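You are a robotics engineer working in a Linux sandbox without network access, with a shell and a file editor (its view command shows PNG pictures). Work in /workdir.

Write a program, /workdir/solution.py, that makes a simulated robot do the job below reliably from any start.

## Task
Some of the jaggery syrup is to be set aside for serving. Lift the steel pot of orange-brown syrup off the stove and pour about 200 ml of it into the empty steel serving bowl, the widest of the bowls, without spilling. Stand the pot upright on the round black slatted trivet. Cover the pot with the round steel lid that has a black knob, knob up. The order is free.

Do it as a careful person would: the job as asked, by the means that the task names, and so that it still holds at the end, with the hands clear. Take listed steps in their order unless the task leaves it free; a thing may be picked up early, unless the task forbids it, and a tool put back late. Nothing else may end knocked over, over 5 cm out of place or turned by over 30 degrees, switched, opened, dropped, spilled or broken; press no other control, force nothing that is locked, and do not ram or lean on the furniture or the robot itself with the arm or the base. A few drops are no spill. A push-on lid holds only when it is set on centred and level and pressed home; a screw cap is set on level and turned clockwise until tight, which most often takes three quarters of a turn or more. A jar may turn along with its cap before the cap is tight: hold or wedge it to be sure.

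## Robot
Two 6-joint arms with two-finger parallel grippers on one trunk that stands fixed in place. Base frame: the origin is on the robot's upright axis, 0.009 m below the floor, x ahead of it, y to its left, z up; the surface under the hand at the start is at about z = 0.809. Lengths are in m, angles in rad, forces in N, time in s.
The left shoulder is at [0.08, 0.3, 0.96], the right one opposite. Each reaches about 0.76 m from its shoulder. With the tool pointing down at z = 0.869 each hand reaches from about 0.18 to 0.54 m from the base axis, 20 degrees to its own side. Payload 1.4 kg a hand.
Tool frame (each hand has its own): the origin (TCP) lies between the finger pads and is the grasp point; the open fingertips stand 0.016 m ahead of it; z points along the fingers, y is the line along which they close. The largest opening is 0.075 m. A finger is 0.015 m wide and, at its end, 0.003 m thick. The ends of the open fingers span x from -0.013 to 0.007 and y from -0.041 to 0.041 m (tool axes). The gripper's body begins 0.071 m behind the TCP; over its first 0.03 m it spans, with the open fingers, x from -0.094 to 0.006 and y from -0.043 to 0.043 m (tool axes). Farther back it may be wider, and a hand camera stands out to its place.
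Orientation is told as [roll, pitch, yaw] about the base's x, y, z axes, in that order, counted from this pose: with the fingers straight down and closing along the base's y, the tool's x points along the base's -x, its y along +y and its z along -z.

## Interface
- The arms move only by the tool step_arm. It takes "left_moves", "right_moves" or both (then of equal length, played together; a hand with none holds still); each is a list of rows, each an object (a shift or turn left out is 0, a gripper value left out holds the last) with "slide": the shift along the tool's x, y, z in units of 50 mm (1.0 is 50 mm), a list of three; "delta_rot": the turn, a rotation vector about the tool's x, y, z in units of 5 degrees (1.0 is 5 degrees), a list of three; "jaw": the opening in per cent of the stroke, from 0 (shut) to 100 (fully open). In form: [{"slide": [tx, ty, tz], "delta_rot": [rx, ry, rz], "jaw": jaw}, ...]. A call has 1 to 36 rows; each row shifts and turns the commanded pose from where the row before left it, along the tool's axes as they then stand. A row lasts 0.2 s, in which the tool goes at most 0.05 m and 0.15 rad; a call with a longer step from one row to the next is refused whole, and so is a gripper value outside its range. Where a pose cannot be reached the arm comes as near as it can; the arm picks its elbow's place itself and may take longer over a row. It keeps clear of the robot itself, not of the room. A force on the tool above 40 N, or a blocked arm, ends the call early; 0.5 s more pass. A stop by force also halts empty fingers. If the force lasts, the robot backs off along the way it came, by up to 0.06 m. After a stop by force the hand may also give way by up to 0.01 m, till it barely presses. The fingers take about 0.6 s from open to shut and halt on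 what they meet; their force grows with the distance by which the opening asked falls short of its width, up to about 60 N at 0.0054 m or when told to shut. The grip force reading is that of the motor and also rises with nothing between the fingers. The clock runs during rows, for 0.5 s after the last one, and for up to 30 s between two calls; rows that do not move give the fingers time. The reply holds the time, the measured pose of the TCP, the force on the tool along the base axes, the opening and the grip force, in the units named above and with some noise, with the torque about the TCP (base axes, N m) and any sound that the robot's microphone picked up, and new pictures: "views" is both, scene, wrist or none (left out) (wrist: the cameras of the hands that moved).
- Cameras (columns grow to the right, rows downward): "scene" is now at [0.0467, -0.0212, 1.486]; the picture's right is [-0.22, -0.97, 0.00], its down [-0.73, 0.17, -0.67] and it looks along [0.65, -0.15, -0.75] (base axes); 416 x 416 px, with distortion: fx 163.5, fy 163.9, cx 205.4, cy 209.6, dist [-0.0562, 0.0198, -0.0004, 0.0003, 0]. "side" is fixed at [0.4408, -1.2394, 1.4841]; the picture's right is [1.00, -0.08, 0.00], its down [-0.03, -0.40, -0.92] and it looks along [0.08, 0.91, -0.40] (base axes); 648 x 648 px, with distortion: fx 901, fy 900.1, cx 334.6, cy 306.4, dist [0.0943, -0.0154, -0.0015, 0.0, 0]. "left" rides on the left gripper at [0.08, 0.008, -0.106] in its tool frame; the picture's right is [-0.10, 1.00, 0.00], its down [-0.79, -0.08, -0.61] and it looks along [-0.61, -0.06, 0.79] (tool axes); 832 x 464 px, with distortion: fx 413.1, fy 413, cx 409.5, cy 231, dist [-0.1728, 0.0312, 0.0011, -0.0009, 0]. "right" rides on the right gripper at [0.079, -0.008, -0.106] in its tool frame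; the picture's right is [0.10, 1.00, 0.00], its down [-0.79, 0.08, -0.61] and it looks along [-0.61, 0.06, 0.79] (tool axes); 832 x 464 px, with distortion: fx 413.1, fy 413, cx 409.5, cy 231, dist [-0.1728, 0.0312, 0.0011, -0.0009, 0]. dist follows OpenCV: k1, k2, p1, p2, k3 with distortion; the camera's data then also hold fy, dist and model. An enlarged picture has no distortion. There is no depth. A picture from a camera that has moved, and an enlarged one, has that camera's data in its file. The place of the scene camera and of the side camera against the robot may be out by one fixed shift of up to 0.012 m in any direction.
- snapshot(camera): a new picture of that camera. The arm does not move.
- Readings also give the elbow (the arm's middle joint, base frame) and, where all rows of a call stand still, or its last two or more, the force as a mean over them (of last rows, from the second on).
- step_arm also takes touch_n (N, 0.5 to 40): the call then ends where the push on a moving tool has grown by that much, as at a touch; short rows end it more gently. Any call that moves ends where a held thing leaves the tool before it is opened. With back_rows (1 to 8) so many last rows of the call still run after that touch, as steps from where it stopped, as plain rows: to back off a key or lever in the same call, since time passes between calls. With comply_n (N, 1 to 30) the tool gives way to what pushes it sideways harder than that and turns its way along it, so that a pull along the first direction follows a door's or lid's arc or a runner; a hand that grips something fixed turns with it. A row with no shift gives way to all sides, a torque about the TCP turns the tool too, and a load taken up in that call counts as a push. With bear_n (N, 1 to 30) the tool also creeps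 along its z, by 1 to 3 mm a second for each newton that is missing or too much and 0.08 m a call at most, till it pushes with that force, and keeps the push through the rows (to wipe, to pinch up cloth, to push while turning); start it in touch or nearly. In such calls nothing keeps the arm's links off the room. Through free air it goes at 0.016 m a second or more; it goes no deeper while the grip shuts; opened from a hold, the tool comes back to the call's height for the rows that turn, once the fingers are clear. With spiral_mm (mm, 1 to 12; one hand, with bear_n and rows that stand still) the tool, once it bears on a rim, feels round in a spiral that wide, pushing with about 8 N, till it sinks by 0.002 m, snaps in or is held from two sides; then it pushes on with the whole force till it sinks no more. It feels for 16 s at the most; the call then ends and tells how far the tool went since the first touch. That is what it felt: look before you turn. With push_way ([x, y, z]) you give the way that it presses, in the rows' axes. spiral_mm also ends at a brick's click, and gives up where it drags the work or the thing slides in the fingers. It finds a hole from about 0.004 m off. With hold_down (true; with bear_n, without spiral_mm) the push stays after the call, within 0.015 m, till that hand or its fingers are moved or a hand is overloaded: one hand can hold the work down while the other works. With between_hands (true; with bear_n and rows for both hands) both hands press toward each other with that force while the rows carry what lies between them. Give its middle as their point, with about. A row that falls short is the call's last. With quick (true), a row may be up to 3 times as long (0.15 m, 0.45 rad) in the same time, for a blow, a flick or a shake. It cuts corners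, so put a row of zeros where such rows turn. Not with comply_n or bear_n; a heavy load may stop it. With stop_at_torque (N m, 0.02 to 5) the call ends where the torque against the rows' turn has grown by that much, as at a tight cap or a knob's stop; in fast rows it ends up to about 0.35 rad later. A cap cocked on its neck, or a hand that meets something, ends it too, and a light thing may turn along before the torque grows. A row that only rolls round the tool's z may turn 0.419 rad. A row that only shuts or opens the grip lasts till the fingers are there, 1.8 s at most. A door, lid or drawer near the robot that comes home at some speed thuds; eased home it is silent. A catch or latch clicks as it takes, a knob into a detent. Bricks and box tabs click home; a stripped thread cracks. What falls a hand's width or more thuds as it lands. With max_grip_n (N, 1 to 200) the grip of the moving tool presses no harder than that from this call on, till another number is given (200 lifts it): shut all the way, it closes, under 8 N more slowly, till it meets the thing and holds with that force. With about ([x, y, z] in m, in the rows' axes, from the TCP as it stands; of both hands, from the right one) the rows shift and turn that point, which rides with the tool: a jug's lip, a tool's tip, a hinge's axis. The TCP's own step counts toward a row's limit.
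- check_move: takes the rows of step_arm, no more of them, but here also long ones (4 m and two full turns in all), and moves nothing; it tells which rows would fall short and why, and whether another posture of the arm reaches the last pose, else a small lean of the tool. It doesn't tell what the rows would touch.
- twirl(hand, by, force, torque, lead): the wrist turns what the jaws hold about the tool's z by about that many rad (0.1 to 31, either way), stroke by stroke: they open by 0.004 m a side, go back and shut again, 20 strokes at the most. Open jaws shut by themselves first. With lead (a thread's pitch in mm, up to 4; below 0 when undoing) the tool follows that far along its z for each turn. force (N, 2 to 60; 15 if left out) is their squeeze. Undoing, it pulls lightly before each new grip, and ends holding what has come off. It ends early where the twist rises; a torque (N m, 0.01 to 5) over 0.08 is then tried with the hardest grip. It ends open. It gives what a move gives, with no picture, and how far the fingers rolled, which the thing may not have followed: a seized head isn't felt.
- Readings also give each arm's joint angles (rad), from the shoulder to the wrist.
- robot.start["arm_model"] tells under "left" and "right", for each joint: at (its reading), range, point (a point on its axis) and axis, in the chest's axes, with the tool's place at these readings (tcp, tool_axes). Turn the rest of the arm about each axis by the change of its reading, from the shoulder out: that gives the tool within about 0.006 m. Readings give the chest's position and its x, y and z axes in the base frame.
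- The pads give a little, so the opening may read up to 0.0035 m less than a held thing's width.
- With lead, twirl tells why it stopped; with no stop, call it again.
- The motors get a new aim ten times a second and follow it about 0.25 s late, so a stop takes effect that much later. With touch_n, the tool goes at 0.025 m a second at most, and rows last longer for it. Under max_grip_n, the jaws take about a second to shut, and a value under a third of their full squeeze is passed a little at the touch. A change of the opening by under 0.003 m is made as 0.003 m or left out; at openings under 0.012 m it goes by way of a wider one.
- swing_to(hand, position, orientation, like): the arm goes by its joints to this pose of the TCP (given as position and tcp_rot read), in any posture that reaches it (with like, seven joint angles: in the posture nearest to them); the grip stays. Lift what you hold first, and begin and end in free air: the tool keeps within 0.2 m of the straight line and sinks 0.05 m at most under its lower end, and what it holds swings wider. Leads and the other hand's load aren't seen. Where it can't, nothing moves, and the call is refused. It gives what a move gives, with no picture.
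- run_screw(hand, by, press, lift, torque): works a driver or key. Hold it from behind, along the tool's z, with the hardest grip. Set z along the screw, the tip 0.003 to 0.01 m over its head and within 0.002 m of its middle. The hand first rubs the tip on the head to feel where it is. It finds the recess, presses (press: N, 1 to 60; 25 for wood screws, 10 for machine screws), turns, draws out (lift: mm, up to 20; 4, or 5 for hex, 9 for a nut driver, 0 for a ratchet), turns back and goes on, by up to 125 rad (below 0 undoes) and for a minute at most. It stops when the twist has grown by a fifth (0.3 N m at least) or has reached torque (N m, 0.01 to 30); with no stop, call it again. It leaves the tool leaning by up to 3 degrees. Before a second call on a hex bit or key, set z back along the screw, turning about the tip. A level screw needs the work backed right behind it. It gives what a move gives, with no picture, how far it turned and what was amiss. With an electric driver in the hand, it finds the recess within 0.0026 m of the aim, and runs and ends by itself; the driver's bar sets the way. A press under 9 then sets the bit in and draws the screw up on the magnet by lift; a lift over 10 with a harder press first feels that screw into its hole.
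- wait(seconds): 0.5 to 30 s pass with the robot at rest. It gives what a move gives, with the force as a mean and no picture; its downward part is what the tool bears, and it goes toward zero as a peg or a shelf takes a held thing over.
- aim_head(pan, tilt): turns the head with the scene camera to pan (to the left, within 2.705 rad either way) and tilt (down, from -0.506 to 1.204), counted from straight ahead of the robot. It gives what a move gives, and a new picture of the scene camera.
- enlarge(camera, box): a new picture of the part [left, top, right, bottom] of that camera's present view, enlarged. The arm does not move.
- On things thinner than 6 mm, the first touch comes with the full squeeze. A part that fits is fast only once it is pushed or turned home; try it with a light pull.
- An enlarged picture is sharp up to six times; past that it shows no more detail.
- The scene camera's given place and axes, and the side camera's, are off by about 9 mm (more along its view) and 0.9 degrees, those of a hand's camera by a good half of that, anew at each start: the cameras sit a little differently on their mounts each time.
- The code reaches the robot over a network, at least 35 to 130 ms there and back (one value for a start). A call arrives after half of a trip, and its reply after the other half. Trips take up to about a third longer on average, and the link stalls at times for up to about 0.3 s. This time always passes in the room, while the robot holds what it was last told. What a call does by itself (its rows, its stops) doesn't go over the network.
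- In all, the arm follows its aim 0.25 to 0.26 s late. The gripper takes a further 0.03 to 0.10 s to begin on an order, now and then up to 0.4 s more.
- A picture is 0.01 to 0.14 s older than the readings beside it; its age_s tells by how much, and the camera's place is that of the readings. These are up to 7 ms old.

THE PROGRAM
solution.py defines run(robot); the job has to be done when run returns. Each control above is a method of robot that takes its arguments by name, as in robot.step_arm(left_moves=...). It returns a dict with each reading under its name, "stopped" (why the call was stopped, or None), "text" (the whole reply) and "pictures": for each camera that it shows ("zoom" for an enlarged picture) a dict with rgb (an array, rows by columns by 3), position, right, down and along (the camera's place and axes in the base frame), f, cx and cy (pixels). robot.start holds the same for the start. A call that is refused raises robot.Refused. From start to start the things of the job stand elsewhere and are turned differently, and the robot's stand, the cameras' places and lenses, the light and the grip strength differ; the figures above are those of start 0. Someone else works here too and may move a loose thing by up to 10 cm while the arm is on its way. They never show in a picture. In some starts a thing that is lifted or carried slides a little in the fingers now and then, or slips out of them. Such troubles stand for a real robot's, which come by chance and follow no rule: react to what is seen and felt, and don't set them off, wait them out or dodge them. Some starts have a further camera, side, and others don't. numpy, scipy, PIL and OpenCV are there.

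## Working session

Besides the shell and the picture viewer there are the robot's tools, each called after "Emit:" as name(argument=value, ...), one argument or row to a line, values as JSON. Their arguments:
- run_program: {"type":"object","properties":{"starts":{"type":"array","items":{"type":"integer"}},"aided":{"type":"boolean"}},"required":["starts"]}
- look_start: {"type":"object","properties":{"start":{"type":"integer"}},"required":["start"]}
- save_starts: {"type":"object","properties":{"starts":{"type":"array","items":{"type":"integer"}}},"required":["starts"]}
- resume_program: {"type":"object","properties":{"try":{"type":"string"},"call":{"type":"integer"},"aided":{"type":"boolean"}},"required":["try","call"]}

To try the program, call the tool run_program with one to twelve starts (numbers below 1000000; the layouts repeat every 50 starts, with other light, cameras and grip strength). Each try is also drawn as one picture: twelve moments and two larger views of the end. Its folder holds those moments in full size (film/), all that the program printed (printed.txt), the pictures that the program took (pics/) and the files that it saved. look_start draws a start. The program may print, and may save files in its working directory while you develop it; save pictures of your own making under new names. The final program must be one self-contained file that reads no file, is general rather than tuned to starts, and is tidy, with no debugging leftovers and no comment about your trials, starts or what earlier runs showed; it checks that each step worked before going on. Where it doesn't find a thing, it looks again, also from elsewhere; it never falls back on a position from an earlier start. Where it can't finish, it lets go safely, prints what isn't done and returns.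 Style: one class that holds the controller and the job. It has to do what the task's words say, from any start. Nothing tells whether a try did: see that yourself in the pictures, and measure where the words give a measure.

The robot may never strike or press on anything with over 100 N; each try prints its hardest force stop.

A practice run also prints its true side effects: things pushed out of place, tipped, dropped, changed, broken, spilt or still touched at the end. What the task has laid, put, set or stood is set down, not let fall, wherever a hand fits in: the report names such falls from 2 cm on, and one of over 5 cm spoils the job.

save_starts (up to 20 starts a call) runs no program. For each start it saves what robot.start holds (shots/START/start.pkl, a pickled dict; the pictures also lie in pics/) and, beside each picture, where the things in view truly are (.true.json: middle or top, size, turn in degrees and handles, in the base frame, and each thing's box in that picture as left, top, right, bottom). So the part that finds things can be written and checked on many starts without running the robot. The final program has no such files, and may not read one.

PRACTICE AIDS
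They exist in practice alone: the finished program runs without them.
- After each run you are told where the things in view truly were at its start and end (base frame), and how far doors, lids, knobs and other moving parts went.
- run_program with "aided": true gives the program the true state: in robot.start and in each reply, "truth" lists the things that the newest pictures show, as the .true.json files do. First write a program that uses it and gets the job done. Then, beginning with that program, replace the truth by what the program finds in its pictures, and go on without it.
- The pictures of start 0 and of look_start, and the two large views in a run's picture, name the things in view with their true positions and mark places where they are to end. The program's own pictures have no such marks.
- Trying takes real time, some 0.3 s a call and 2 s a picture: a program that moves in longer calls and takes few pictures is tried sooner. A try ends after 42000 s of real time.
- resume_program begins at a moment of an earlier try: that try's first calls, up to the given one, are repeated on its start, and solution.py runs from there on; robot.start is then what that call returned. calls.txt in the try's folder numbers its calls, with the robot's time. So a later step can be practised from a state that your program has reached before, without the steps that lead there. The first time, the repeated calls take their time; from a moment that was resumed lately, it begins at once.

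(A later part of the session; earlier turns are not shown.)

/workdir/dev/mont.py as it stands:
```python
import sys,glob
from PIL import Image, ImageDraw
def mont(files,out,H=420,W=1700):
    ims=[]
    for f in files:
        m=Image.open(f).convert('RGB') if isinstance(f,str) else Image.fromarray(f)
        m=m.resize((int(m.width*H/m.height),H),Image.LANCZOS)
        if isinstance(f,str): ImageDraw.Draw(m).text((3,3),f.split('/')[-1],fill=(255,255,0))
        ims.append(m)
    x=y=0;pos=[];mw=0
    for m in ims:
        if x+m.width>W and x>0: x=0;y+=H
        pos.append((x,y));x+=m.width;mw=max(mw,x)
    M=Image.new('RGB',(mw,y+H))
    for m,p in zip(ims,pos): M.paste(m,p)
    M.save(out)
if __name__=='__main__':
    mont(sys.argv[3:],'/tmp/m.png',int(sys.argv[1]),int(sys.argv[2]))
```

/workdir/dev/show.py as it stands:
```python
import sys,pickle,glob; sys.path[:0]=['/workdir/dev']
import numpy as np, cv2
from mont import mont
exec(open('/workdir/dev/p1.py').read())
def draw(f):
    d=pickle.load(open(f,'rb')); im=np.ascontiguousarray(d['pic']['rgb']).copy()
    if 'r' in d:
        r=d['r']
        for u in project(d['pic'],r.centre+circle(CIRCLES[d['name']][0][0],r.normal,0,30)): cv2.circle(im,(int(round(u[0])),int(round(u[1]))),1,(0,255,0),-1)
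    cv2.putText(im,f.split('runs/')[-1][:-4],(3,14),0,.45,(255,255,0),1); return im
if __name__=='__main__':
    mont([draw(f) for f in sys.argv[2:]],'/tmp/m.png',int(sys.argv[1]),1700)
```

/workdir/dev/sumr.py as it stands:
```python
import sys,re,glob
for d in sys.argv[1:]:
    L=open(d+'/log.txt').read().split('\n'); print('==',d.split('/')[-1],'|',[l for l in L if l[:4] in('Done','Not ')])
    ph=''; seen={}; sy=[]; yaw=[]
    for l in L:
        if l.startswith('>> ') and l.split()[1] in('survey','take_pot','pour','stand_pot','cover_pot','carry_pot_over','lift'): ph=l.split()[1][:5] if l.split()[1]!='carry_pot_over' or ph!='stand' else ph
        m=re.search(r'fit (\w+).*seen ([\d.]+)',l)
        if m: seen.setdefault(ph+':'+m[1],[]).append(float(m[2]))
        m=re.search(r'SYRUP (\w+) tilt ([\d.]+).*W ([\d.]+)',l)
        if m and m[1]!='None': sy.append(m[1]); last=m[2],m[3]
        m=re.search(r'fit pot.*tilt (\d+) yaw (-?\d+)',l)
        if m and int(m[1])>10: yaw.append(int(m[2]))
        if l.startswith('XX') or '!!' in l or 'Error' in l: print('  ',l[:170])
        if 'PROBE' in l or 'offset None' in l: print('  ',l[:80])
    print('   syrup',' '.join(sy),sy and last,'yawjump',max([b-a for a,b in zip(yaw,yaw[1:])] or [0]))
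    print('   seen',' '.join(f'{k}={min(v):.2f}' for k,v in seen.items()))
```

Emit:
run_program(
  starts=[2,3,4,5,6,7,8,9,10,11],
  aided=true,
)

```text
start 2: the program ran to its end; ended at 176 s after 107 calls; force stops 0; side effects: strainer was pushed out of place; picture: runs/011_start2/film.png
truly, at the start (base frame, m): steel pot middle [0.781, 0.081, 0.987], turned -87.0 degrees; steel serving bowl middle [0.441, -0.152, 0.832], turned -23.0 degrees; trivet middle [0.545, 0.074, 0.812], turned -144.0 degrees; steel pot lid middle [0.48, 0.284, 0.818], turned -87.0 degrees; right burner knob middle [0.654, -0.317, 0.86], turned to 0.0 degrees (shut 0.0, open 170.0); wire strainer middle [0.604, 0.434, 0.829], turned -84.0 degrees; rear burner knob middle [0.644, -0.152, 0.86], turned to 0.0 degrees (shut 0.0, open 170.0); pot tongs middle [0.711, 0.344, 0.81], turned -79.0 degrees; tongs arm middle [0.73, 0.333, 0.812], turned to 9.0 degrees (shut 0.0, open 32.0); left burner knob middle [0.635, 0.012, 0.86], turned to 0.0 degrees (shut 0.0, open 170.0); pan support middle [0.806, -0.368, 0.929], turned -87.0 degrees; burner head middle [0.806, -0.368, 0.922], turned -87.0 degrees; pressure cooker middle [0.786, -0.429, 1.008], turned -109.0 degrees; burner head middle [0.781, 0.081, 0.922], turned -87.0 degrees; pan support middle [0.782, 0.079, 0.929], turned -87.0 degrees; small steel bowl middle [0.805, 0.468, 0.824], turned -87.0 degrees
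truly, at the end (base frame, m): steel pot middle [0.531, 0.074, 0.857], turned -87.0 degrees; steel serving bowl middle [0.441, -0.152, 0.832], turned -23.0 degrees; trivet middle [0.545, 0.074, 0.812], turned -144.0 degrees; steel pot lid middle [0.533, 0.074, 0.904], turned -111.0 degrees
truly, parts that move: right burner knob turns from 0 (shut) to 170 (open) degrees: 0 at the start, 0 to 0 on the way, 0 at the end; rear burner knob turns from 0 (shut) to 170 (open) degrees: 0 at the start, 0 to 0 on the way, 0 at the end; tongs arm turns from 0 (shut) to 32 (open) degrees: 9 at the start, 9 to 9 on the way, 9 at the end; left burner knob turns from 0 (shut) to 170 (open) degrees: 0 at the start, 0 to 0 on the way, 0 at the end
Done: about 200 ml are in the bowl, and the covered pot stands on the trivet.

start 3: the program ran to its end; ended at 178 s after 106 calls; force stops 0; side effects: none; picture: runs/011_start3/film.png
truly, at the start (base frame, m): steel pot middle [0.763, 0.018, 0.975], turned -88.0 degrees; steel serving bowl middle [0.417, -0.213, 0.821], turned 150.0 degrees; trivet middle [0.403, -0.019, 0.801], turned 170.0 degrees; steel pot lid middle [0.368, 0.26, 0.807], turned -152.0 degrees; rear burner knob middle [0.62, -0.211, 0.848], turned to 0.0 degrees (shut 0.0, open 170.0); wire strainer middle [0.597, 0.376, 0.818], turned -85.0 degrees; right burner knob middle [0.625, -0.376, 0.848], turned to 0.0 degrees (shut 0.0, open 170.0); pot tongs middle [0.7, 0.283, 0.799], turned -80.0 degrees; left burner knob middle [0.615, -0.046, 0.848], turned to 0.0 degrees (shut 0.0, open 170.0); tongs arm middle [0.72, 0.272, 0.801], turned to 9.0 degrees (shut 0.0, open 32.0); pan support middle [0.776, -0.432, 0.918], turned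 -88.0 degrees; small steel bowl middle [0.74, 0.523, 0.813], turned -88.0 degrees; pressure cooker middle [0.753, -0.491, 0.996], turned -110.0 degrees; small steel bowl middle [0.798, 0.404, 0.813], turned -88.0 degrees
truly, at the end (base frame, m): steel pot middle [0.405, -0.022, 0.846], turned -102.0 degrees; steel serving bowl middle [0.417, -0.213, 0.821], turned 150.0 degrees; trivet middle [0.403, -0.019, 0.801], turned 170.0 degrees; steel pot lid middle [0.406, -0.024, 0.892], turned 173.0 degrees
truly, parts that move: rear burner knob turns from 0 (shut) to 170 (open) degrees: 0 at the start, 0 to 0 on the way, 0 at the end; right burner knob turns from 0 (shut) to 170 (open) degrees: 0 at the start, 0 to 0 on the way, 0 at the end; left burner knob turns from 0 (shut) to 170 (open) degrees: 0 at the start, 0 to 0 on the way, 0 at the end; tongs arm turns from 0 (shut) to 32 (open) degrees: 9 at the start, 9 to 9 on the way, 9 at the end; left vessel cupboard door turns from 0 (shut) to 108 (open) degrees: 0 at the start, 0 to 0 on the way, 0 at the end
Done: about 200 ml are in the bowl, and the covered pot stands on the trivet.

start 4: the program ran to its end; ended at 177 s after 109 calls; force stops 0; side effects: none; picture: runs/011_start4/film.png
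truly, at the start (base frame, m): steel pot middle [0.768, -0.028, 0.973], turned -93.0 degrees; steel serving bowl middle [0.417, -0.25, 0.818], turned 74.0 degrees; trivet middle [0.409, 0.047, 0.798], turned 145.0 degrees; steel pot lid middle [0.439, 0.32, 0.804], turned -91.0 degrees; rear burner knob middle [0.608, -0.246, 0.846], turned to 0.0 degrees (shut 0.0, open 170.0); wire strainer middle [0.63, 0.341, 0.815], turned -90.0 degrees; left burner knob middle [0.616, -0.081, 0.846], turned to 0.0 degrees (shut 0.0, open 170.0); pot tongs middle [0.726, 0.241, 0.796], turned -85.0 degrees; tongs arm middle [0.745, 0.228, 0.798], turned to 9.0 degrees (shut 0.0, open 32.0); pressure cooker middle [0.719, -0.535, 0.993], turned -115.0 degrees; small steel bowl middle [0.784, 0.477, 0.81], turned -93.0 degrees
truly, at the end (base frame, m): steel pot middle [0.411, 0.047, 0.843], turned -101.0 degrees; steel serving bowl middle [0.417, -0.25, 0.818], turned 74.0 degrees; trivet middle [0.409, 0.046, 0.798], turned 145.0 degrees; steel pot lid middle [0.41, 0.047, 0.889], turned -129.0 degrees
truly, parts that move: rear burner knob turns from 0 (shut) to 170 (open) degrees: 0 at the start, 0 to 0 on the way, 0 at the end; left burner knob turns from 0 (shut) to 170 (open) degrees: 0 at the start, 0 to 0 on the way, 0 at the end; tongs arm turns from 0 (shut) to 32 (open) degrees: 9 at the start, 9 to 9 on the way, 9 at the end; right burner knob turns from 0 (shut) to 170 (open) degrees: 0 at the start, 0 to 0 on the way, 0 at the end; left vessel cupboard door turns from 0 (shut) to 108 (open) degrees: 0 at the start, 0 to 0 on the way, 0 at the end
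Done: about 200 ml are in the bowl, and the covered pot stands on the trivet.

start 5: the program ran to its end; ended at 179 s after 114 calls; force stops 0; side effects: none; picture: runs/011_start5/film.png
truly, at the start (base frame, m): steel pot middle [0.749, -0.043, 0.98], turned -92.0 degrees; steel serving bowl middle [0.499, -0.342, 0.825], turned 133.0 degrees; trivet middle [0.524, -0.025, 0.806], turned -112.0 degrees; steel pot lid middle [0.344, 0.211, 0.812], turned -10.0 degrees; rear burner knob middle [0.593, -0.264, 0.853], turned to 0.0 degrees (shut 0.0, open 170.0); wire strainer middle [0.603, 0.323, 0.822], turned -89.0 degrees; left burner knob middle [0.598, -0.099, 0.853], turned to 0.0 degrees (shut 0.0, open 170.0); pot tongs middle [0.701, 0.225, 0.804], turned -84.0 degrees; tongs arm middle [0.72, 0.212, 0.805], turned to 9.0 degrees (shut 0.0, open 32.0); pan support middle [0.736, -0.493, 0.922], turned -92.0 degrees; burner head middle [0.736, -0.493, 0.916], turned -92.0 degrees; pressure cooker middle [0.71, -0.551, 1.001], turned -114.0 degrees; small steel bowl middle [0.806, 0.34, 0.817], turned -92.0 degrees; burner head middle [0.749, -0.043, 0.916], turned -92.0 degrees; pan support middle [0.75, -0.046, 0.922], turned -92.0 degrees
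truly, at the end (base frame, m): steel pot middle [0.505, -0.022, 0.85], turned -91.0 degrees; steel serving bowl middle [0.499, -0.342, 0.825], turned 133.0 degrees; trivet middle [0.524, -0.025, 0.806], turned -112.0 degrees; steel pot lid middle [0.503, -0.023, 0.897], turned -29.0 degrees
truly, parts that move: rear burner knob turns from 0 (shut) to 170 (open) degrees: 0 at the start, 0 to 0 on the way, 0 at the end; left burner knob turns from 0 (shut) to 170 (open) degrees: 0 at the start, 0 to 0 on the way, 0 at the end; tongs arm turns from 0 (shut) to 32 (open) degrees: 9 at the start, 9 to 9 on the way, 9 at the end; right burner knob turns from 0 (shut) to 170 (open) degrees: 0 at the start, 0 to 0 on the way, 0 at the end; left vessel cupboard door turns from 0 (shut) to 108 (open) degrees: 0 at the start, 0 to 0 on the way, 0 at the end
Done: about 200 ml are in the bowl, and the covered pot stands on the trivet.

start 6: the program ran to its end; ended at 206 s after 127 calls; force stops 0; side effects: none; picture: runs/011_start6/film.png
truly, at the start (base frame, m): steel pot middle [0.744, -0.043, 0.978], turned -89.0 degrees; steel serving bowl middle [0.408, -0.234, 0.823], turned -4.0 degrees; trivet middle [0.458, -0.063, 0.804], turned 1.0 degrees; steel pot lid middle [0.351, 0.178, 0.809], turned -40.0 degrees; rear burner knob middle [0.596, -0.269, 0.851], turned to 0.0 degrees (shut 0.0, open 170.0); wire strainer middle [0.584, 0.318, 0.82], turned -86.0 degrees; right burner knob middle [0.598, -0.434, 0.851], turned to 0.0 degrees (shut 0.0, open 170.0); left burner knob middle [0.595, -0.104, 0.851], turned to 0.0 degrees (shut 0.0, open 170.0); pot tongs middle [0.686, 0.223, 0.801], turned -81.0 degrees; tongs arm middle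 [0.705, 0.212, 0.803], turned to 9.0 degrees (shut 0.0, open 32.0); small steel bowl middle [0.73, 0.462, 0.815], turned -89.0 degrees; small steel bowl middle [0.786, 0.343, 0.815], turned -89.0 degrees; pan support middle [0.748, -0.493, 0.92], turned -89.0 degrees; pressure cooker middle [0.725, -0.552, 0.999], turned -111.0 degrees; burner head middle [0.744, -0.043, 0.914], turned -89.0 degrees; pan support middle [0.745, -0.045, 0.92], turned -89.0 degrees
truly, at the end (base frame, m): steel pot middle [0.459, -0.065, 0.848], turned -95.0 degrees; steel serving bowl middle [0.408, -0.234, 0.823], turned -4.0 degrees; trivet middle [0.458, -0.063, 0.804], turned 1.0 degrees; steel pot lid middle [0.463, -0.065, 0.895], turned -54.0 degrees
truly, parts that move: rear burner knob turns from 0 (shut) to 170 (open) degrees: 0 at the start, 0 to 0 on the way, 0 at the end; right burner knob turns from 0 (shut) to 170 (open) degrees: 0 at the start, 0 to 0 on the way, 0 at the end; left burner knob turns from 0 (shut) to 170 (open) degrees: 0 at the start, 0 to 0 on the way, 0 at the end; tongs arm turns from 0 (shut) to 32 (open) degrees: 9 at the start, 9 to 9 on the way, 9 at the end; left vessel cupboard door turns from 0 (shut) to 108 (open) degrees: 0 at the start, 0 to 0 on the way, 0 at the end
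XX grasp RuntimeError('the fingers missed the lid')
XX take_lid RuntimeError('the fingers missed the lid')
XX cover_pot RuntimeError('the fingers missed the lid')
Done: about 200 ml are in the bowl, and the covered pot stands on the trivet.

start 7: the program ran to its end; ended at 120 s after 74 calls; force stops 0; side effects: none; picture: runs/011_start7/film.png
truly, at the start (base frame, m): steel pot middle [0.749, 0.021, 0.975], turned -86.0 degrees; steel serving bowl middle [0.506, -0.223, 0.82], turned 76.0 degrees; trivet middle [0.491, 0.004, 0.8], turned -86.0 degrees; steel pot lid middle [0.348, 0.174, 0.806], turned -175.0 degrees; wire strainer middle [0.569, 0.372, 0.817], turned -83.0 degrees; rear burner knob middle [0.616, -0.213, 0.848], turned to 0.0 degrees (shut 0.0, open 170.0); right burner knob middle [0.627, -0.378, 0.848], turned to 0.0 degrees (shut 0.0, open 170.0); pot tongs middle [0.676, 0.284, 0.798], turned -78.0 degrees; tongs arm middle [0.696, 0.273, 0.8], turned to 9.0 degrees (shut 0.0, open 32.0); left burner knob middle [0.604, -0.049, 0.848], turned to 0.0 degrees (shut 0.0, open 170.0); small steel bowl middle [0.706, 0.524, 0.812], turned -86.0 degrees; small steel bowl middle [0.769, 0.408, 0.812], turned -86.0 degrees; pan support middle [0.78, -0.428, 0.917], turned -86.0 degrees; pressure cooker middle [0.76, -0.488, 0.996], turned -108.0 degrees; burner head middle [0.749, 0.021, 0.91], turned -86.0 degrees; pan support middle [0.751, 0.019, 0.917], turned -86.0 degrees
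truly, at the end (base frame, m): steel pot middle [0.753, 0.018, 0.975], turned -88.0 degrees; steel serving bowl middle [0.506, -0.223, 0.82], turned 76.0 degrees; trivet middle [0.491, 0.004, 0.8], turned -86.0 degrees; steel pot lid middle [0.348, 0.174, 0.806], turned -175.0 degrees
truly, parts that move: rear burner knob turns from 0 (shut) to 170 (open) degrees: 0 at the start, 0 to 0 on the way, 0 at the end; right burner knob turns from 0 (shut) to 170 (open) degrees: 0 at the start, 0 to 0 on the way, 0 at the end; tongs arm turns from 0 (shut) to 32 (open) degrees: 9 at the start, 9 to 9 on the way, 9 at the end; left burner knob turns from 0 (shut) to 170 (open) degrees: 0 at the start, 0 to 0 on the way, 0 at the end
XX pour RuntimeError('the pot is not to be seen in the hand')
XX carry_pot_over RuntimeError('the pot is not to be seen in the hand')
XX pour RuntimeError('the pot is not to be seen in the hand')
XX carry_pot_over RuntimeError('the pot is not to be seen in the hand')
XX pour RuntimeError('the pot is not to be seen in the hand')
XX carry_pot_over RuntimeError('the pot is not to be seen in the hand')
XX pour RuntimeError('the pot is not to be seen in the hand')
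Not done, as the pot is not to be seen in the hand: pour the syrup, stand the pot on the trivet, cover the pot.

start 8: the program ran to its end; ended at 123 s after 122 calls; force stops 0; side effects: spilled 15 ml or g; pan support left was pushed out of place; syrup pot was dropped, not set down; something was spilt; picture: runs/011_start8/film.png
truly, at the start (base frame, m): steel pot middle [0.748, -0.098, 0.986], turned -91.0 degrees; steel serving bowl middle [0.418, -0.386, 0.831], turned 110.0 degrees; trivet middle [0.459, -0.092, 0.812], turned 62.0 degrees; steel pot lid middle [0.389, 0.189, 0.817], turned -22.0 degrees; rear burner knob middle [0.596, -0.32, 0.859], turned to 0.0 degrees (shut 0.0, open 170.0); wire strainer middle [0.597, 0.267, 0.828], turned -88.0 degrees; left burner knob middle [0.598, -0.155, 0.859], turned to 0.0 degrees (shut 0.0, open 170.0); right burner knob middle [0.593, -0.485, 0.859], turned to 0.0 degrees (shut 0.0, open 170.0); pot tongs middle [0.697, 0.17, 0.809], turned -83.0 degrees; tongs arm middle [0.716, 0.158, 0.811], turned to 9.0 degrees (shut 0.0, open 32.0); small steel bowl middle [0.747, 0.408, 0.823], turned -91.0 degrees; burner head middle [0.748, -0.098, 0.922], turned -91.0 degrees; pan support middle [0.75, -0.1, 0.928], turned -91.0 degrees; small steel bowl middle [0.8, 0.287, 0.823], turned -91.0 degrees; pan support middle [0.742, -0.548, 0.928], turned -91.0 degrees; steel plate middle [0.66, 0.639, 0.814], turned -91.0 degrees
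truly, at the end (base frame, m): steel pot middle [0.608, -0.041, 0.941], turned -113.0 degrees; steel serving bowl middle [0.418, -0.386, 0.831], turned 110.0 degrees; trivet middle [0.459, -0.092, 0.812], turned 62.0 degrees; steel pot lid middle [0.389, 0.189, 0.817], turned -22.0 degrees
truly, parts that move: rear burner knob turns from 0 (shut) to 170 (open) degrees: 0 at the start, 0 to 0 on the way, 0 at the end; left burner knob turns from 0 (shut) to 170 (open) degrees: 0 at the start, 0 to 0 on the way, 0 at the end; right burner knob turns from 0 (shut) to 170 (open) degrees: 0 at the start, 0 to 0 on the way, 0 at the end; tongs arm turns from 0 (shut) to 32 (open) degrees: 9 at the start, 9 to 9 on the way, 9 at the end
XX pour RuntimeError('the pot is not to be seen')
XX take_pot RuntimeError('the pot is not to be seen')
XX pour RuntimeError('the pot is not to be seen')
XX take_pot RuntimeError('the pot is not to be seen')
XX pour RuntimeError('the pot is not to be seen')
XX take_pot RuntimeError('the pot is not to be seen')
XX pour RuntimeError('the pot is not to be seen')
Not done, as the pot is not to be seen: pour the syrup, stand the pot on the trivet, cover the pot.

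start 9: the program ran to its end; ended at 216 s after 127 calls; force stops 0; side effects: spilled 333 ml or g; serving bowl was pushed out of place; syrup pot was dropped, not set down; something was spilt; picture: runs/011_start9/film.png
truly, at the start (base frame, m): steel pot middle [0.769, -0.045, 0.984], turned -96.0 degrees; steel serving bowl middle [0.44, -0.184, 0.829], turned 102.0 degrees; trivet middle [0.421, 0.014, 0.81], turned 180.0 degrees; steel pot lid middle [0.436, 0.307, 0.815], turned -166.0 degrees; rear burner knob middle [0.597, -0.254, 0.857], turned to 0.0 degrees (shut 0.0, open 170.0); wire strainer middle [0.651, 0.331, 0.826], turned -93.0 degrees; left burner knob middle [0.614, -0.09, 0.857], turned to 0.0 degrees (shut 0.0, open 170.0); pot tongs middle [0.741, 0.226, 0.807], turned -88.0 degrees; pan support middle [0.723, -0.493, 0.926], turned -96.0 degrees; burner head middle [0.723, -0.493, 0.919], turned -96.0 degrees; tongs arm middle [0.759, 0.212, 0.809], turned to 9.0 degrees (shut 0.0, open 32.0); pressure cooker middle [0.693, -0.549, 1.005], turned -118.0 degrees
truly, at the end (base frame, m): steel pot middle [0.306, -0.213, 0.839], turned -174.0 degrees; steel serving bowl middle [0.51, -0.132, 0.829], turned 117.0 degrees; trivet middle [0.421, 0.014, 0.81], turned 180.0 degrees; steel pot lid middle [0.436, 0.307, 0.815], turned -166.0 degrees
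truly, parts that move: rear burner knob turns from 0 (shut) to 170 (open) degrees: 0 at the start, 0 to 0 on the way, 0 at the end; left burner knob turns from 0 (shut) to 170 (open) degrees: 0 at the start, 0 to 0 on the way, 0 at the end; tongs arm turns from 0 (shut) to 32 (open) degrees: 9 at the start, 9 to 9 on the way, 9 at the end; right burner knob turns from 0 (shut) to 170 (open) degrees: 0 at the start, 0 to 0 on the way, 0 at the end
   !! 121 step_arm None ["left hand out of reach, approached as far as the arm can: row 2 (row 2: the arm would meet the robot's body; short by 0.024 m and 0.052 rad)"]
   !! 123 step_arm None ["left hand out of reach, approached as far as the arm can: row 1 (row 1: the arm would meet the robot's body; short by 0.035 m and 0.087 rad)"]
   !! 125 step_arm None ["left hand out of reach, approached as far as the arm can: row 1 (row 1: the arm would meet the robot's body; short by 0.023 m and 0.07 rad)"]
XX grasp RuntimeError('the fingers missed the pot')
XX take_pot RuntimeError('the fingers missed the pot')
XX pour RuntimeError('the fingers missed the pot')
   !! 126 step_arm None ["left hand out of reach, approached as far as the arm can: row 1 (row 1: the arm would meet the robot's body; short by 0.014 m and 0.0 rad)"]
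Not done, as the fingers missed the pot: pour the syrup, stand the pot on the trivet, cover the pot.

start 10: the program ran to its end; ended at 177 s after 111 calls; force stops 0; side effects: none; picture: runs/011_start10/film.png
truly, at the start (base frame, m): steel pot middle [0.772, -0.013, 0.985], turned -93.0 degrees; steel serving bowl middle [0.446, -0.25, 0.83], turned -17.0 degrees; trivet middle [0.447, 0.0, 0.811], turned 66.0 degrees; steel pot lid middle [0.452, 0.32, 0.817], turned -179.0 degrees; rear burner knob middle [0.61, -0.23, 0.858], turned to 0.0 degrees (shut 0.0, open 170.0); wire strainer middle [0.635, 0.357, 0.827], turned -90.0 degrees; left burner knob middle [0.619, -0.065, 0.858], turned to 0.0 degrees (shut 0.0, open 170.0); pot tongs middle [0.731, 0.256, 0.809], turned -85.0 degrees; tongs arm middle [0.749, 0.244, 0.81], turned to 9.0 degrees (shut 0.0, open 32.0); pan support middle [0.747, -0.462, 0.927], turned -93.0 degrees; burner head middle [0.747, -0.462, 0.921], turned -93.0 degrees; pressure cooker middle [0.72, -0.52, 1.006], turned -115.0 degrees
truly, at the end (base frame, m): steel pot middle [0.449, -0.001, 0.855], turned -101.0 degrees; steel serving bowl middle [0.446, -0.25, 0.83], turned -17.0 degrees; trivet middle [0.447, 0.0, 0.811], turned 66.0 degrees; steel pot lid middle [0.45, -0.002, 0.902], turned 140.0 degrees
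truly, parts that move: rear burner knob turns from 0 (shut) to 170 (open) degrees: 0 at the start, 0 to 0 on the way, 0 at the end; left burner knob turns from 0 (shut) to 170 (open) degrees: 0 at the start, 0 to 0 on the way, 0 at the end; tongs arm turns from 0 (shut) to 32 (open) degrees: 9 at the start, 9 to 9 on the way, 9 at the end; right burner knob turns from 0 (shut) to 170 (open) degrees: 0 at the start, 0 to 0 on the way, 0 at the end; left vessel cupboard door turns from 0 (shut) to 108 (open) degrees: 0 at the start, 0 to 0 on the way, 0 at the end
Done: about 200 ml are in the bowl, and the covered pot stands on the trivet.

start 11: the program ran to its end; ended at 184 s after 116 calls; force stops 0; side effects: none; picture: runs/011_start11/film.png
truly, at the start (base frame, m): steel pot middle [0.795, -0.116, 0.988], turned -96.0 degrees; steel serving bowl middle [0.412, -0.305, 0.833], turned 155.0 degrees; trivet middle [0.448, -0.096, 0.814], turned 180.0 degrees; steel pot lid middle [0.478, 0.149, 0.819], turned -80.0 degrees; rear burner knob middle [0.622, -0.323, 0.861], turned to 0.0 degrees (shut 0.0, open 170.0); right burner knob middle [0.604, -0.487, 0.861], turned to 0.0 degrees (shut 0.0, open 170.0); left burner knob middle [0.64, -0.159, 0.861], turned to 0.0 degrees (shut 0.0, open 170.0); wire strainer middle [0.68, 0.261, 0.83], turned -93.0 degrees; pot tongs middle [0.77, 0.155, 0.811], turned -88.0 degrees; tongs arm middle [0.787, 0.142, 0.813], turned to 9.0 degrees (shut 0.0, open 32.0); pan support middle [0.746, -0.563, 0.93], turned -96.0 degrees; burner head middle [0.795, -0.116, 0.924], turned -96.0 degrees; pan support middle [0.796, -0.118, 0.93], turned -96.0 degrees
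truly, at the end (base frame, m): steel pot middle [0.449, -0.097, 0.858], turned -78.0 degrees; steel serving bowl middle [0.412, -0.305, 0.833], turned 155.0 degrees; trivet middle [0.448, -0.096, 0.814], turned 179.0 degrees; steel pot lid middle [0.45, -0.096, 0.905], turned -105.0 degrees
truly, parts that move: rear burner knob turns from 0 (shut) to 170 (open) degrees: 0 at the start, 0 to 0 on the way, 0 at the end; right burner knob turns from 0 (shut) to 170 (open) degrees: 0 at the start, 0 to 0 on the way, 0 at the end; left burner knob turns from 0 (shut) to 170 (open) degrees: 0 at the start, 0 to 0 on the way, 0 at the end; tongs arm turns from 0 (shut) to 32 (open) degrees: 9 at the start, 9 to 9 on the way, 9 at the end; left vessel cupboard door turns from 0 (shut) to 108 (open) degrees: 0 at the start, 0 to 0 on the way, 0 at the end
Done: about 200 ml are in the bowl, and the covered pot stands on the trivet.
```

```bash
cd /workdir; python3 dev/sumr.py runs/011_* | grep -v "syrup \[\]\|syrup  \[\]"
```

```text
== 011_start10 | ['Done: about 200 ml are in the bowl, and the covered pot stands on the trivet.']
   PROBE grasp [2 14 86] n [-0 0.99 -0.15] seen 0.42 gap 0.0025 force 56.4 TRUE [0.
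   seen surve:bowl=0.99 surve:lid=1.00 surve:trivet=0.98 surve:pot=0.83 take_:pot=0.52 lift:pot=0.69 carry:pot=0.88 carry:bowl=0.99 stand:pot=0.83 stand:trivet=0.33 cover:lid=0.66 lift:lid=0.71
== 011_start11 | ['Done: about 200 ml are in the bowl, and the covered pot stands on the trivet.']
   PROBE grasp [-11 10 92] n [-0.05 0.99 -0.13] seen 0.30 gap 0.0027 force 54.4 TRU
   seen surve:bowl=0.99 surve:lid=1.00 surve:trivet=0.95 surve:pot=0.85 take_:pot=0.76 lift:pot=0.61 carry:pot=0.89 carry:bowl=0.98 stand:pot=0.86 stand:trivet=0.33 cover:lid=0.63 lift:lid=0.63
== 011_start2 | ['Done: about 200 ml are in the bowl, and the covered pot stands on the trivet.']
   PROBE grasp [-1 13 89] n [-0.01 0.99 -0.14] seen 0.39 gap 0.0026 force 52.2 TRUE
   seen surve:bowl=0.96 surve:lid=1.00 surve:trivet=0.93 surve:pot=0.81 take_:pot=0.41 lift:pot=0.68 carry:pot=0.85 carry:bowl=0.96 stand:pot=0.87 stand:trivet=0.33 cover:lid=0.10 lift:lid=0.71
== 011_start3 | ['Done: about 200 ml are in the bowl, and the covered pot stands on the trivet.']
   PROBE grasp [-2 15 89] n [-0.02 0.99 -0.16] seen 0.41 gap 0.0026 force 50.4 TRUE
   seen surve:bowl=0.98 surve:lid=0.99 surve:trivet=0.97 surve:pot=0.86 take_:pot=0.65 lift:pot=0.72 carry:pot=0.84 carry:bowl=0.99 stand:pot=0.84 stand:trivet=0.34 cover:lid=0.62 lift:lid=0.70
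== 011_start4 | ['Done: about 200 ml are in the bowl, and the covered pot stands on the trivet.']
   PROBE grasp [2 14 90] n [-0.01 0.99 -0.14] seen 0.35 gap 0.0028 force 54.1 TRUE 
   seen surve:bowl=0.99 surve:lid=1.00 surve:trivet=0.96 surve:pot=0.90 take_:pot=0.73 lift:pot=0.76 carry:pot=0.85 carry:bowl=0.98 stand:pot=0.85 stand:trivet=0.34 cover:lid=0.55 lift:lid=0.69
== 011_start5 | ['Done: about 200 ml are in the bowl, and the covered pot stands on the trivet.']
   PROBE grasp [1 14 87] n [-0.01 0.99 -0.14] seen 0.35 gap 0.0026 force 57.4 TRUE 
   seen surve:bowl=0.99 surve:lid=1.00 surve:trivet=0.95 surve:pot=0.90 take_:pot=0.38 lift:pot=0.69 carry:pot=0.91 carry:bowl=0.99 stand:pot=0.86 stand:trivet=0.34 cover:lid=0.14 lift:lid=0.72
== 011_start6 | ['Done: about 200 ml are in the bowl, and the covered pot stands on the trivet.']
   PROBE grasp [6 14 86] n [-0.03 0.99 -0.14] seen 0.43 gap 0.0029 force 55.8 TRUE 
   XX grasp RuntimeError('the fingers missed the lid')
   XX take_lid RuntimeError('the fingers missed the lid')
   XX cover_pot RuntimeError('the fingers missed the lid')
   seen surve:bowl=0.99 surve:lid=1.00 surve:trivet=0.94 surve:pot=0.89 take_:pot=0.46 lift:pot=0.71 carry:pot=0.85 carry:bowl=0.98 stand:pot=0.84 stand:trivet=0.40 cover:lid=0.63 lift:lid=0.67
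== 011_start7 | ['Not done, as the pot is not to be seen in the hand: pour the syrup, stand the pot on the trivet, cover the pot.']
   PROBE grasp [0 14 85] n [-0.01 0.99 -0.15] seen 0.42 gap 0.0029 force 55.0 TRUE 
   XX carry_pot_over RuntimeError('the pot is not to be seen in the hand')
   XX pour RuntimeError('the pot is not to be seen in the hand')
   XX carry_pot_over RuntimeError('the pot is not to be seen in the hand')
   XX pour RuntimeError('the pot is not to be seen in the hand')
   XX carry_pot_over RuntimeError('the pot is not to be seen in the hand')
   XX pour RuntimeError('the pot is not to be seen in the hand')
   XX carry_pot_over RuntimeError('the pot is not to be seen in the hand')
   XX pour RuntimeError('the pot is not to be seen in the hand')
   XX carry_pot_over RuntimeError('the pot is not to be seen in the hand')
   XX pour RuntimeError('the pot is not to be seen in the hand')
   seen surve:bowl=0.99 surve:lid=1.00 surve:trivet=0.97 surve:pot=0.86 take_:pot=0.51 lift:pot=0.68 carry:pot=0.13 carry:bowl=0.98
== 011_start8 | ['Not done, as the pot is not to be seen: pour the syrup, stand the pot on the trivet, cover the pot.']
   PROBE grasp [4 14 88] n [-0.02 0.99 -0.15] seen 0.34 gap 0.0027 force 49.6 TRUE 
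      !! 37 step_arm stopped in row 10 (left hand): the held thing left the tool; the commanded pose is now the measured one []
   XX carry_pot_over RuntimeError('the load left the fingers')
   XX pour RuntimeError('the load left the fingers')
   XX take_pot RuntimeError('the pot is not to be seen')
   XX pour RuntimeError('the pot is not to be seen')
   XX take_pot RuntimeError('the pot is not to be seen')
   XX pour RuntimeError('the pot is not to be seen')
   XX take_pot RuntimeError('the pot is not to be seen')
   XX pour RuntimeError('the pot is not to be seen')
   XX take_pot RuntimeError('the pot is not to be seen')
   XX pour RuntimeError('the pot is not to be seen')
   seen surve:bowl=0.99 surve:lid=1.00 surve:trivet=0.95 surve:pot=0.88 take_:pot=0.18 lift:pot=0.68
== 011_start9 | ['Not done, as the fingers missed the pot: pour the syrup, stand the pot on the trivet, cover the pot.']
   PROBE grasp [-1 13 85] n [-0.01 0.99 -0.14] seen 0.38 gap 0.0026 force 54.2 TRUE
      !! 43 step_arm stopped in row 7 (left hand): the held thing left the tool; the commanded pose is now the measured one []
   XX pour RuntimeError('the load left the fingers')
      !! 53 step_arm None ["left hand out of reach, approached as far as the arm can: row 6 (row 6: the arm would meet the robot's body; short by 0.005 m and 0.0 rad)"]
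      !! 54 step_arm None ["left hand out of reach, approached as far as the arm can: row 3 (row 3: the arm would meet the robot's body; short by 0.008 m and 0.0 rad)"]
      !! 55 step_arm None ["left hand out of reach, approached as far as the arm can: row 3 (row 3: the arm would meet the robot's body; short by 0.007 m and 0.0 rad)"]
      !! 57 step_arm None ["left hand out of reach, approached as far as the arm can: row 6 (row 6: the arm would meet the robot's body; short by 0.006 m and 0.0 rad)"]
      !! 59 step_arm None ["left hand out of reach, approached as far as the arm can: row 2 (row 2: the arm would meet the robot's body; short by 0.004 m and 0.0 rad)"]
      !! 61 step_arm None ["left hand out of reach, approached as far as the arm can: row 1 (row 1: the arm would meet the robot's body; short by 0.039 m and 0.017 rad)"]
      !! 63 step_arm None ["left hand out of reach, approached as far as the arm can: row 1 (row 1: the arm would meet the robot's body; short by 0.01 m and 0.0 rad)"]
   XX grasp RuntimeError('the fingers missed the pot')
   XX take_pot RuntimeError('the fingers missed the pot')
   XX pour RuntimeError('the fingers missed the pot')
      !! 64 step_arm None ["left hand out of reach, approached as far as the arm can: row 1 (row 1: the arm would meet the robot's body; short by 0.009 m and 0.0 rad)"]
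      !! 74 step_arm None ["left hand out of reach, approached as far as the arm can: row 7 (row 7: the arm would meet the robot's body; short by 0.006 m and 0.0 rad)"]
      !! 75 step_arm None ["left hand out of reach, approached as far as the arm can: row 3 (row 3: the arm would meet the robot's body; short by 0.01 m and 0.017 rad)"]
      !! 76 step_arm None ["left hand out of reach, approached as far as the arm can: row 3 (row 3: the arm would meet the robot's body; short by 0.008 m and 0.0 rad)"]
      !! 78 step_arm None ["left hand out of reach, approached as far as the arm can: row 5 (row 5: the arm would meet the robot's body; short by 0.004 m and 0.0 rad)"]
      !! 84 step_arm None ["left hand out of reach, approached as far as the arm can: row 2 (row 2: the arm would meet the robot's body; short by 0.033 m and 0.035 rad)"]
   XX grasp RuntimeError('the fingers missed the pot')
   XX take_pot RuntimeError('the fingers missed the pot')
   XX pour RuntimeError('the fingers missed the pot')
      !! 85 step_arm None ["left hand out of reach, approached as far as the arm can: row 2 (row 2: the arm would meet the robot's body; short by 0.004 m and 0.0 rad)"]
      !! 95 step_arm None ["left hand out of reach, approached as far as the arm can: row 6 (row 6: the arm would meet the robot's body; short by 0.01 m and 0.0 rad)"]
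      !! 96 step_arm None ["left hand out of reach, approached as far as the arm can: row 3 (row 3: the arm would meet the robot's body; short by 0.01 m and 0.017 rad)"]
      !! 97 step_arm None ["left hand out of reach, approached as far as the arm can: row 2 (row 2: the arm would meet the robot's body; short by 0.007 m and 0.017 rad)"]
      !! 99 step_arm None ["left hand out of reach, approached as far as the arm can: row 5 (row 5: the arm would meet the robot's body; short by 0.005 m and 0.0 rad)"]
      !! 105 step_arm None ["left hand out of reach, approached as far as the arm can: row 2 (row 2: the arm would meet the robot's body; short by 0.036 m and 0.0 rad)"]
   XX grasp RuntimeError('the fingers missed the pot')
   XX take_pot RuntimeError('the fingers missed the pot')
   XX pour RuntimeError('the fingers missed the pot')
      !! 112 step_arm None ["left hand out of reach, approached as far as the arm can: row 17 (row 17: the arm would meet the robot's body; short by 0.003 m and 0.035 rad)"]
      !! 115 step_arm None ["left hand out of reach, approached as far as the arm can: row 7 (row 7: the arm would meet the robot's body; short by 0.006 m and 0.0 rad)"]
      !! 116 step_arm None ["left hand out of reach, approached as far as the arm can: row 3 (row 3: the arm would meet the robot's body; short by 0.006 m and 0.017 rad)"]
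      !! 117 step_arm None ["left hand out of reach, approached as far as the arm can: row 1 (row 1: the arm would meet the robot's body; short by 0.025 m and 0.07 rad)"]
      !! 119 step_arm None ["left hand out of reach, approached as far as the arm can: row 5 (row 5: the arm would meet the robot's body; short by 0.004 m and 0.0 rad)"]
      !! 121 step_arm None ["left hand out of reach, approached as far as the arm can: row 2 (row 2: the arm would meet the robot's body; short by 0.024 m and 0.052 rad)"]
      !! 123 step_arm None ["left hand out of reach, approached as far as the arm can: row 1 (row 1: the arm would meet the robot's body; short by 0.035 m and 0.087 rad)"]
      !! 125 step_arm None ["left hand out of reach, approached as far as the arm can: row 1 (row 1: the arm would meet the robot's body; short by 0.023 m and 0.07 rad)"]
   XX grasp RuntimeError('the fingers missed the pot')
   XX take_pot RuntimeError('the fingers missed the pot')
   XX pour RuntimeError('the fingers missed the pot')
      !! 126 step_arm None ["left hand out of reach, approached as far as the arm can: row 1 (row 1: the arm would meet the robot's body; short by 0.014 m and 0.0 rad)"]
   seen surve:bowl=0.97 surve:lid=1.00 surve:trivet=0.97 surve:pot=0.87 take_:pot=0.48 lift:pot=0.72 carry:pot=0.91 carry:bowl=0.98
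```

```bash
cd /workdir; for s in 8 9; do echo == $s; sed -n '/>> lift/,/XX/p' runs/011_start$s/log.txt | sed 's/ dq .* W/ W/' | cut -c1-170; done; for s in 2 3 4 5 6 7 10 11; do echo -n "$s: "; sed -n '/>> lift/,/>> withdraw/p' runs/011_start$s/log.txt | grep -o "gap 0.0[0-9]*$" | cut -c8- | uniq | tr '\n' ' '; echo; done; python3 dev/show.py 330 runs/011_start8/f03[0-6]_pot.pkl runs/011_start9/f03[3-9]_pot.pkl runs/011_start9/f04[0-2]_pot.pkl runs/011_start7/f04[0-9]_pot.pkl
```

```text
== 8
>> lift # 27 [0.05]
PROBE grasp [4 14 88] n [-0.02 0.99 -0.15] seen 0.34 gap 0.0027 force 49.6 TRUE [0.748, -0.098, 0.986] tilt 0 yaw -91.0 [0.949, 1.023]
    #29 mv l t45.1 to [0.668 -0.088 1.02] room -0 err [1 0 -2] W 8.5 F [4.8, -4.7, -5.0] gap 0.0027
    #30 mv l t47.9 to [0.66 -0.087 1.052] room -2 err [4 -2 -30] W 5.1 F [2.8, -3.5, -8.2] gap 0.0027
    #31 mv l t49.9 to [0.643 -0.085 1.062] room 9 err [0 -3 -22] W 6.8 F [6.0, -6.0, -8.4] gap 0.003
    #32 mv l t51.9 to [0.643 -0.085 1.062] room 9 err [-1 -2 -2] W 7.4 F [3.4, -2.6, -10.3] gap 0.003
  #33 fit pot [0.7128 -0.0951 1.0466] d [2 1 -11] n [3.7 -1.9] lean 4.1 seen 0.68 TRUE [0.723, -0.095, 1.022] tilt 4 yaw -92.0 [0.977, 1.067]
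    #34 mv l t53.9 to [0.641 -0.086 1.069] room 13 err [-1 1 9] W 7.4 F [12.7, -11.9, -6.0] gap 0.003
  #35 fit pot [0.7121 -0.0917 1.067] d [0 1 -4] n [0.3 0.9] lean 1.0 seen 0.82 TRUE [0.723, -0.093, 1.043] tilt 1 yaw -91.0 [1.005, 1.082]
>> carry_pot_over # 35 [-0.5303691100701136]
    #36 mv l t55.5 to [0.64 -0.085 1.066] room 16 err [-0 0 4] W 7.3 F [4.6, -2.8, -10.1] gap 0.003
   !! 37 step_arm stopped in row 10 (left hand): the held thing left the tool; the commanded pose is now the measured one []
    #37 mv l t58.5 to [0.53 0.029 1.066] room 28 err [46 -32 154] W 0.0 F [-0.5, 0.4, 0.6] gap 0.0
XX carry_pot_over RuntimeError('the load left the fingers')
== 9
>> lift # 27 [0.05]
PROBE grasp [-1 13 85] n [-0.01 0.99 -0.14] seen 0.38 gap 0.0026 force 54.2 TRUE [0.774, -0.046, 0.984] tilt 0 yaw -96.0 [0.947, 1.021]
    #29 mv l t44.6 to [0.687 -0.041 1.025] room -1 err [0 1 -4] W 8.5 F [5.1, -6.0, -3.2] gap 0.0026
    #30 mv l t47.6 to [0.679 -0.041 1.057] room -2 err [1 1 -29] W 4.9 F [9.1, -6.2, -5.7] gap 0.0026
    #31 mv l t49.5 to [0.662 -0.04 1.067] room 8 err [2 -1 -40] W 5.4 F [5.2, -5.1, -7.8] gap 0.0026
    #32 mv l t51.8 to [0.662 -0.04 1.067] room 8 err [-2 -1 -34] W 7.9 F [-8.4, 7.9, -11.8] gap 0.0026
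    #33 mv l t53.9 to [0.662 -0.04 1.067] room 8 err [2 -2 -3] W 8.0 F [6.0, -6.0, -9.0] gap 0.0026
  #34 fit pot [0.73 -0.0483 1.0626] d [-0 -3 -6] n [1.6 -1] lean 1.9 seen 0.72 TRUE [0.744, -0.05, 1.025] tilt 2 yaw -97.0 [0.985, 1.066]
>> carry_pot_over # 34 [-0.4598078823467859]
    #35 mv l t55.4 to [0.664 -0.042 1.065] room 10 err [-1 1 5] W 7.7 F [18.1, -14.5, -6.5] gap 0.0026
    #36 mv l t59.5 to [0.544 0.074 1.065] room 25 err [4 -1 6] W 8.0 F [6.9, -4.5, -6.9] gap 0.0026
  #37 fit pot [0.6035 0.0304 1.0787] d [-1 -1 6] n [-0.4 -0.1] lean 0.4 seen 0.93 TRUE [0.619, 0.03, 1.04] tilt 0 yaw -121.0 [1.002, 1.078]
  #38 fit bowl [0.4261 -0.1852 0.8575] d [0 0 0] n [-0 0] lean 0.0 seen 0.98 TRUE [0.44, -0.184, 0.829] tilt 0 yaw 102.0 [0.802, 0.856]
  #39 SYRUP None tilt 0.0 t 59.5 W 8.03
>> carry_pot_over # 39 [np.float64(-0.6283185307179586)]
    #40 mv l t61.1 to [0.548 0.073 1.06] room 26 err [1 -2 8] W 7.8 F [-0.3, -1.0, -4.9] gap 0.0026
    #41 mv l t67.5 to [0.318 -0.212 1.06] room 32 err [-2 0 -4] W 7.9 F [-1.7, 7.7, -8.6] gap 0.0026
  #42 fit pot [0.3687 -0.2693 1.059] d [5 -2 -3] n [0 -0.8] lean 0.8 seen 0.91 TRUE [0.38, -0.267, 1.02] tilt 1 yaw -130.0 [0.981, 1.059]
   !! 43 step_arm stopped in row 7 (left hand): the held thing left the tool; the commanded pose is now the measured one []
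    #43 mv l t70.1 to [0.314 -0.21 0.987] room 35 err [3 -4 88] W 0.0 F [0.3, 0.2, -0.8] gap 0.0
XX pour RuntimeError('the load left the fingers')
2: 026 244 
3: 026 03 026 244 
4: 028 032 028 245 
5: 026 029 246 
6: 029 245 
7: 029 051 053 055 053 044 026 
10: 027 03 027 245 
11: 027 026 027 028 027 247 246 247 246 247 
```

View /tmp/m.png

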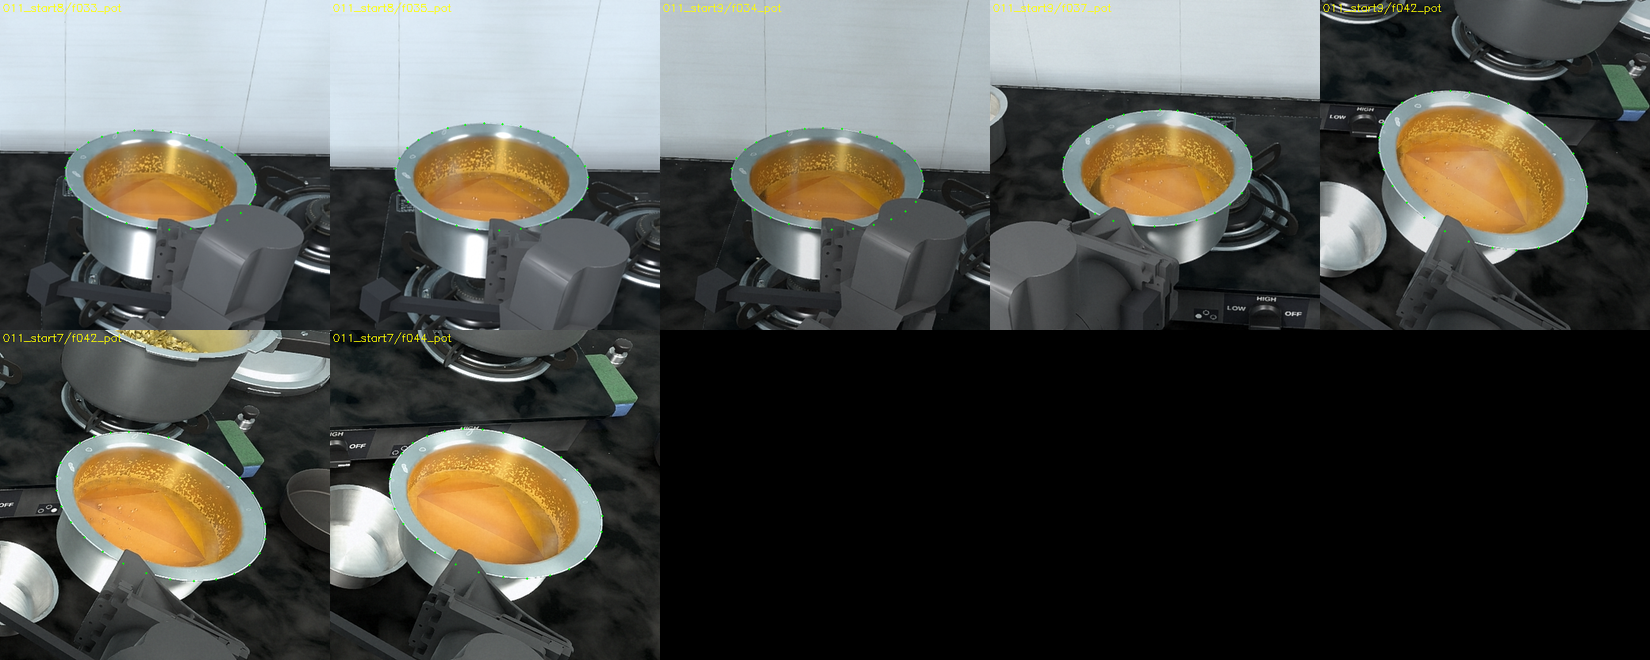

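```bash
cd /workdir; sed -n '/#43 /,/>> set_down/p' runs/011_start7/log.txt | grep -v "^XX\|^>>" | sed 's/ dq .* W/ W/' | cut -c1-170 | head -14; ls runs/011_start7/film runs/011_start8/film runs/011_start9/film | tr '\n' ' '; python3 dev/show.py 560 runs/011_start7/f044_pot.pkl $(ls runs/011_start7/f05[0-9]_pot.pkl | head -1) $(ls runs/011_start8/f04[0-9]_pot.pkl | head -1); cat runs/011_start8/printed.txt | head -5
```

```text
    #43 mv l t67.3 to [0.369 -0.254 0.991] room 36 err [-1 -1 1] W 8.6 F [1.5, -2.9, -6.1] gap 0.0029
  #44 fit pot [0.4519 -0.3136 0.979] d [-0 1 -1] n [2.9 3.8] lean 4.8 seen 0.89 TRUE [0.441, -0.307, 0.944] tilt 5 yaw -123.0 [0.899, 0.989]
    #45 mv l t69.4 to [0.37 -0.255 0.962] room 32 err [-1 -0 -1] W 8.8 F [0.9, -0.5, -5.7] gap 0.0029
    #47 mv l t74.5 to [0.37 -0.255 0.98] room 31 err [0 -1 2] W 8.7 F [0.5, -1.0, -11.1] gap 0.0029
    #48 mv l t76.7 to [0.37 -0.255 1.067] room 31 err [1 1 1] W 8.6 F [3.1, -8.0, -11.8] gap 0.0051
    #49 mv l t82.9 to [0.509 0.116 1.067] room 27 err [-0 -1 3] W 8.3 F [1.9, -2.8, -9.5] gap 0.0053
  #50 fit pot [0.6 0.0685 1.0471] d [-3 -5 -12] n [3 -0.4] lean 3.0 seen 0.17 TRUE [0.586, 0.081, 1.009] tilt 13 yaw -110.0 [0.951, 1.067]
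  #50 fit pot [0.5953 0.0656 1.0556] d [-7 -8 -3] n [9.4 -2.9] lean 9.9 seen 0.39 TRUE [0.586, 0.081, 1.009] tilt 13 yaw -110.0 [0.951, 1.067]
    #51 mv l t84.5 to [0.508 0.115 1.067] room 27 err [-0 -0 -5] W 8.7 F [2.9, -1.0, -8.0] gap 0.0053
    #52 mv l t85.8 to [0.509 0.116 1.067] room 27 err [-1 1 4] W 8.6 F [1.7, -2.5, -10.7] gap 0.0053
  #53 fit pot [0.6004 0.0708 1.046] d [-1 -5 -13] n [4.6 -0.5] lean 4.6 seen 0.18 TRUE [0.584, 0.083, 1.009] tilt 14 yaw -110.0 [0.949, 1.068]
  #53 fit pot [0.5838 0.071 1.0548] d [-18 -5 -5] n [11.7 -2.4] lean 11.9 seen 0.47 TRUE [0.584, 0.083, 1.009] tilt 14 yaw -110.0 [0.949, 1.068]
    #54 mv l t87.4 to [0.508 0.117 1.067] room 27 err [1 -1 -4] W 8.6 F [-0.2, -0.5, -5.9] gap 0.0053
    #55 mv l t88.6 to [0.509 0.116 1.067] room 27 err [-1 1 -4] W 8.9 F [0.9, 0.1, -13.6] gap 0.0053
runs/011_start7/film: 00_0s.png 01_9s.png 02_12s.png 03_16s.png 04_31s.png 05_44s.png 06_57s.png 07_73s.png 08_89s.png 09_101s.png 10_114s.png 11_120s.png  runs/011_start8/film: 00_0s.png 01_10s.png 02_16s.png 03_37s.png 04_58s.png 05_68s.png 06_77s.png 07_86s.png 08_96s.png 09_105s.png 10_115s.png 11_123s.png  runs/011_start9/film: 00_0s.png 01_10s.png 02_16s.png 03_41s.png 04_60s.png 05_74s.png 06_95s.png 07_107s.png 08_132s.png 09_166s.png 10_194s.png 11_216s.png XX pour RuntimeError('the pot is not to be seen')
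XX take_pot RuntimeError('the pot is not to be seen')
XX pour RuntimeError('the pot is not to be seen')
XX take_pot RuntimeError('the pot is not to be seen')
XX pour RuntimeError('the pot is not to be seen')
```

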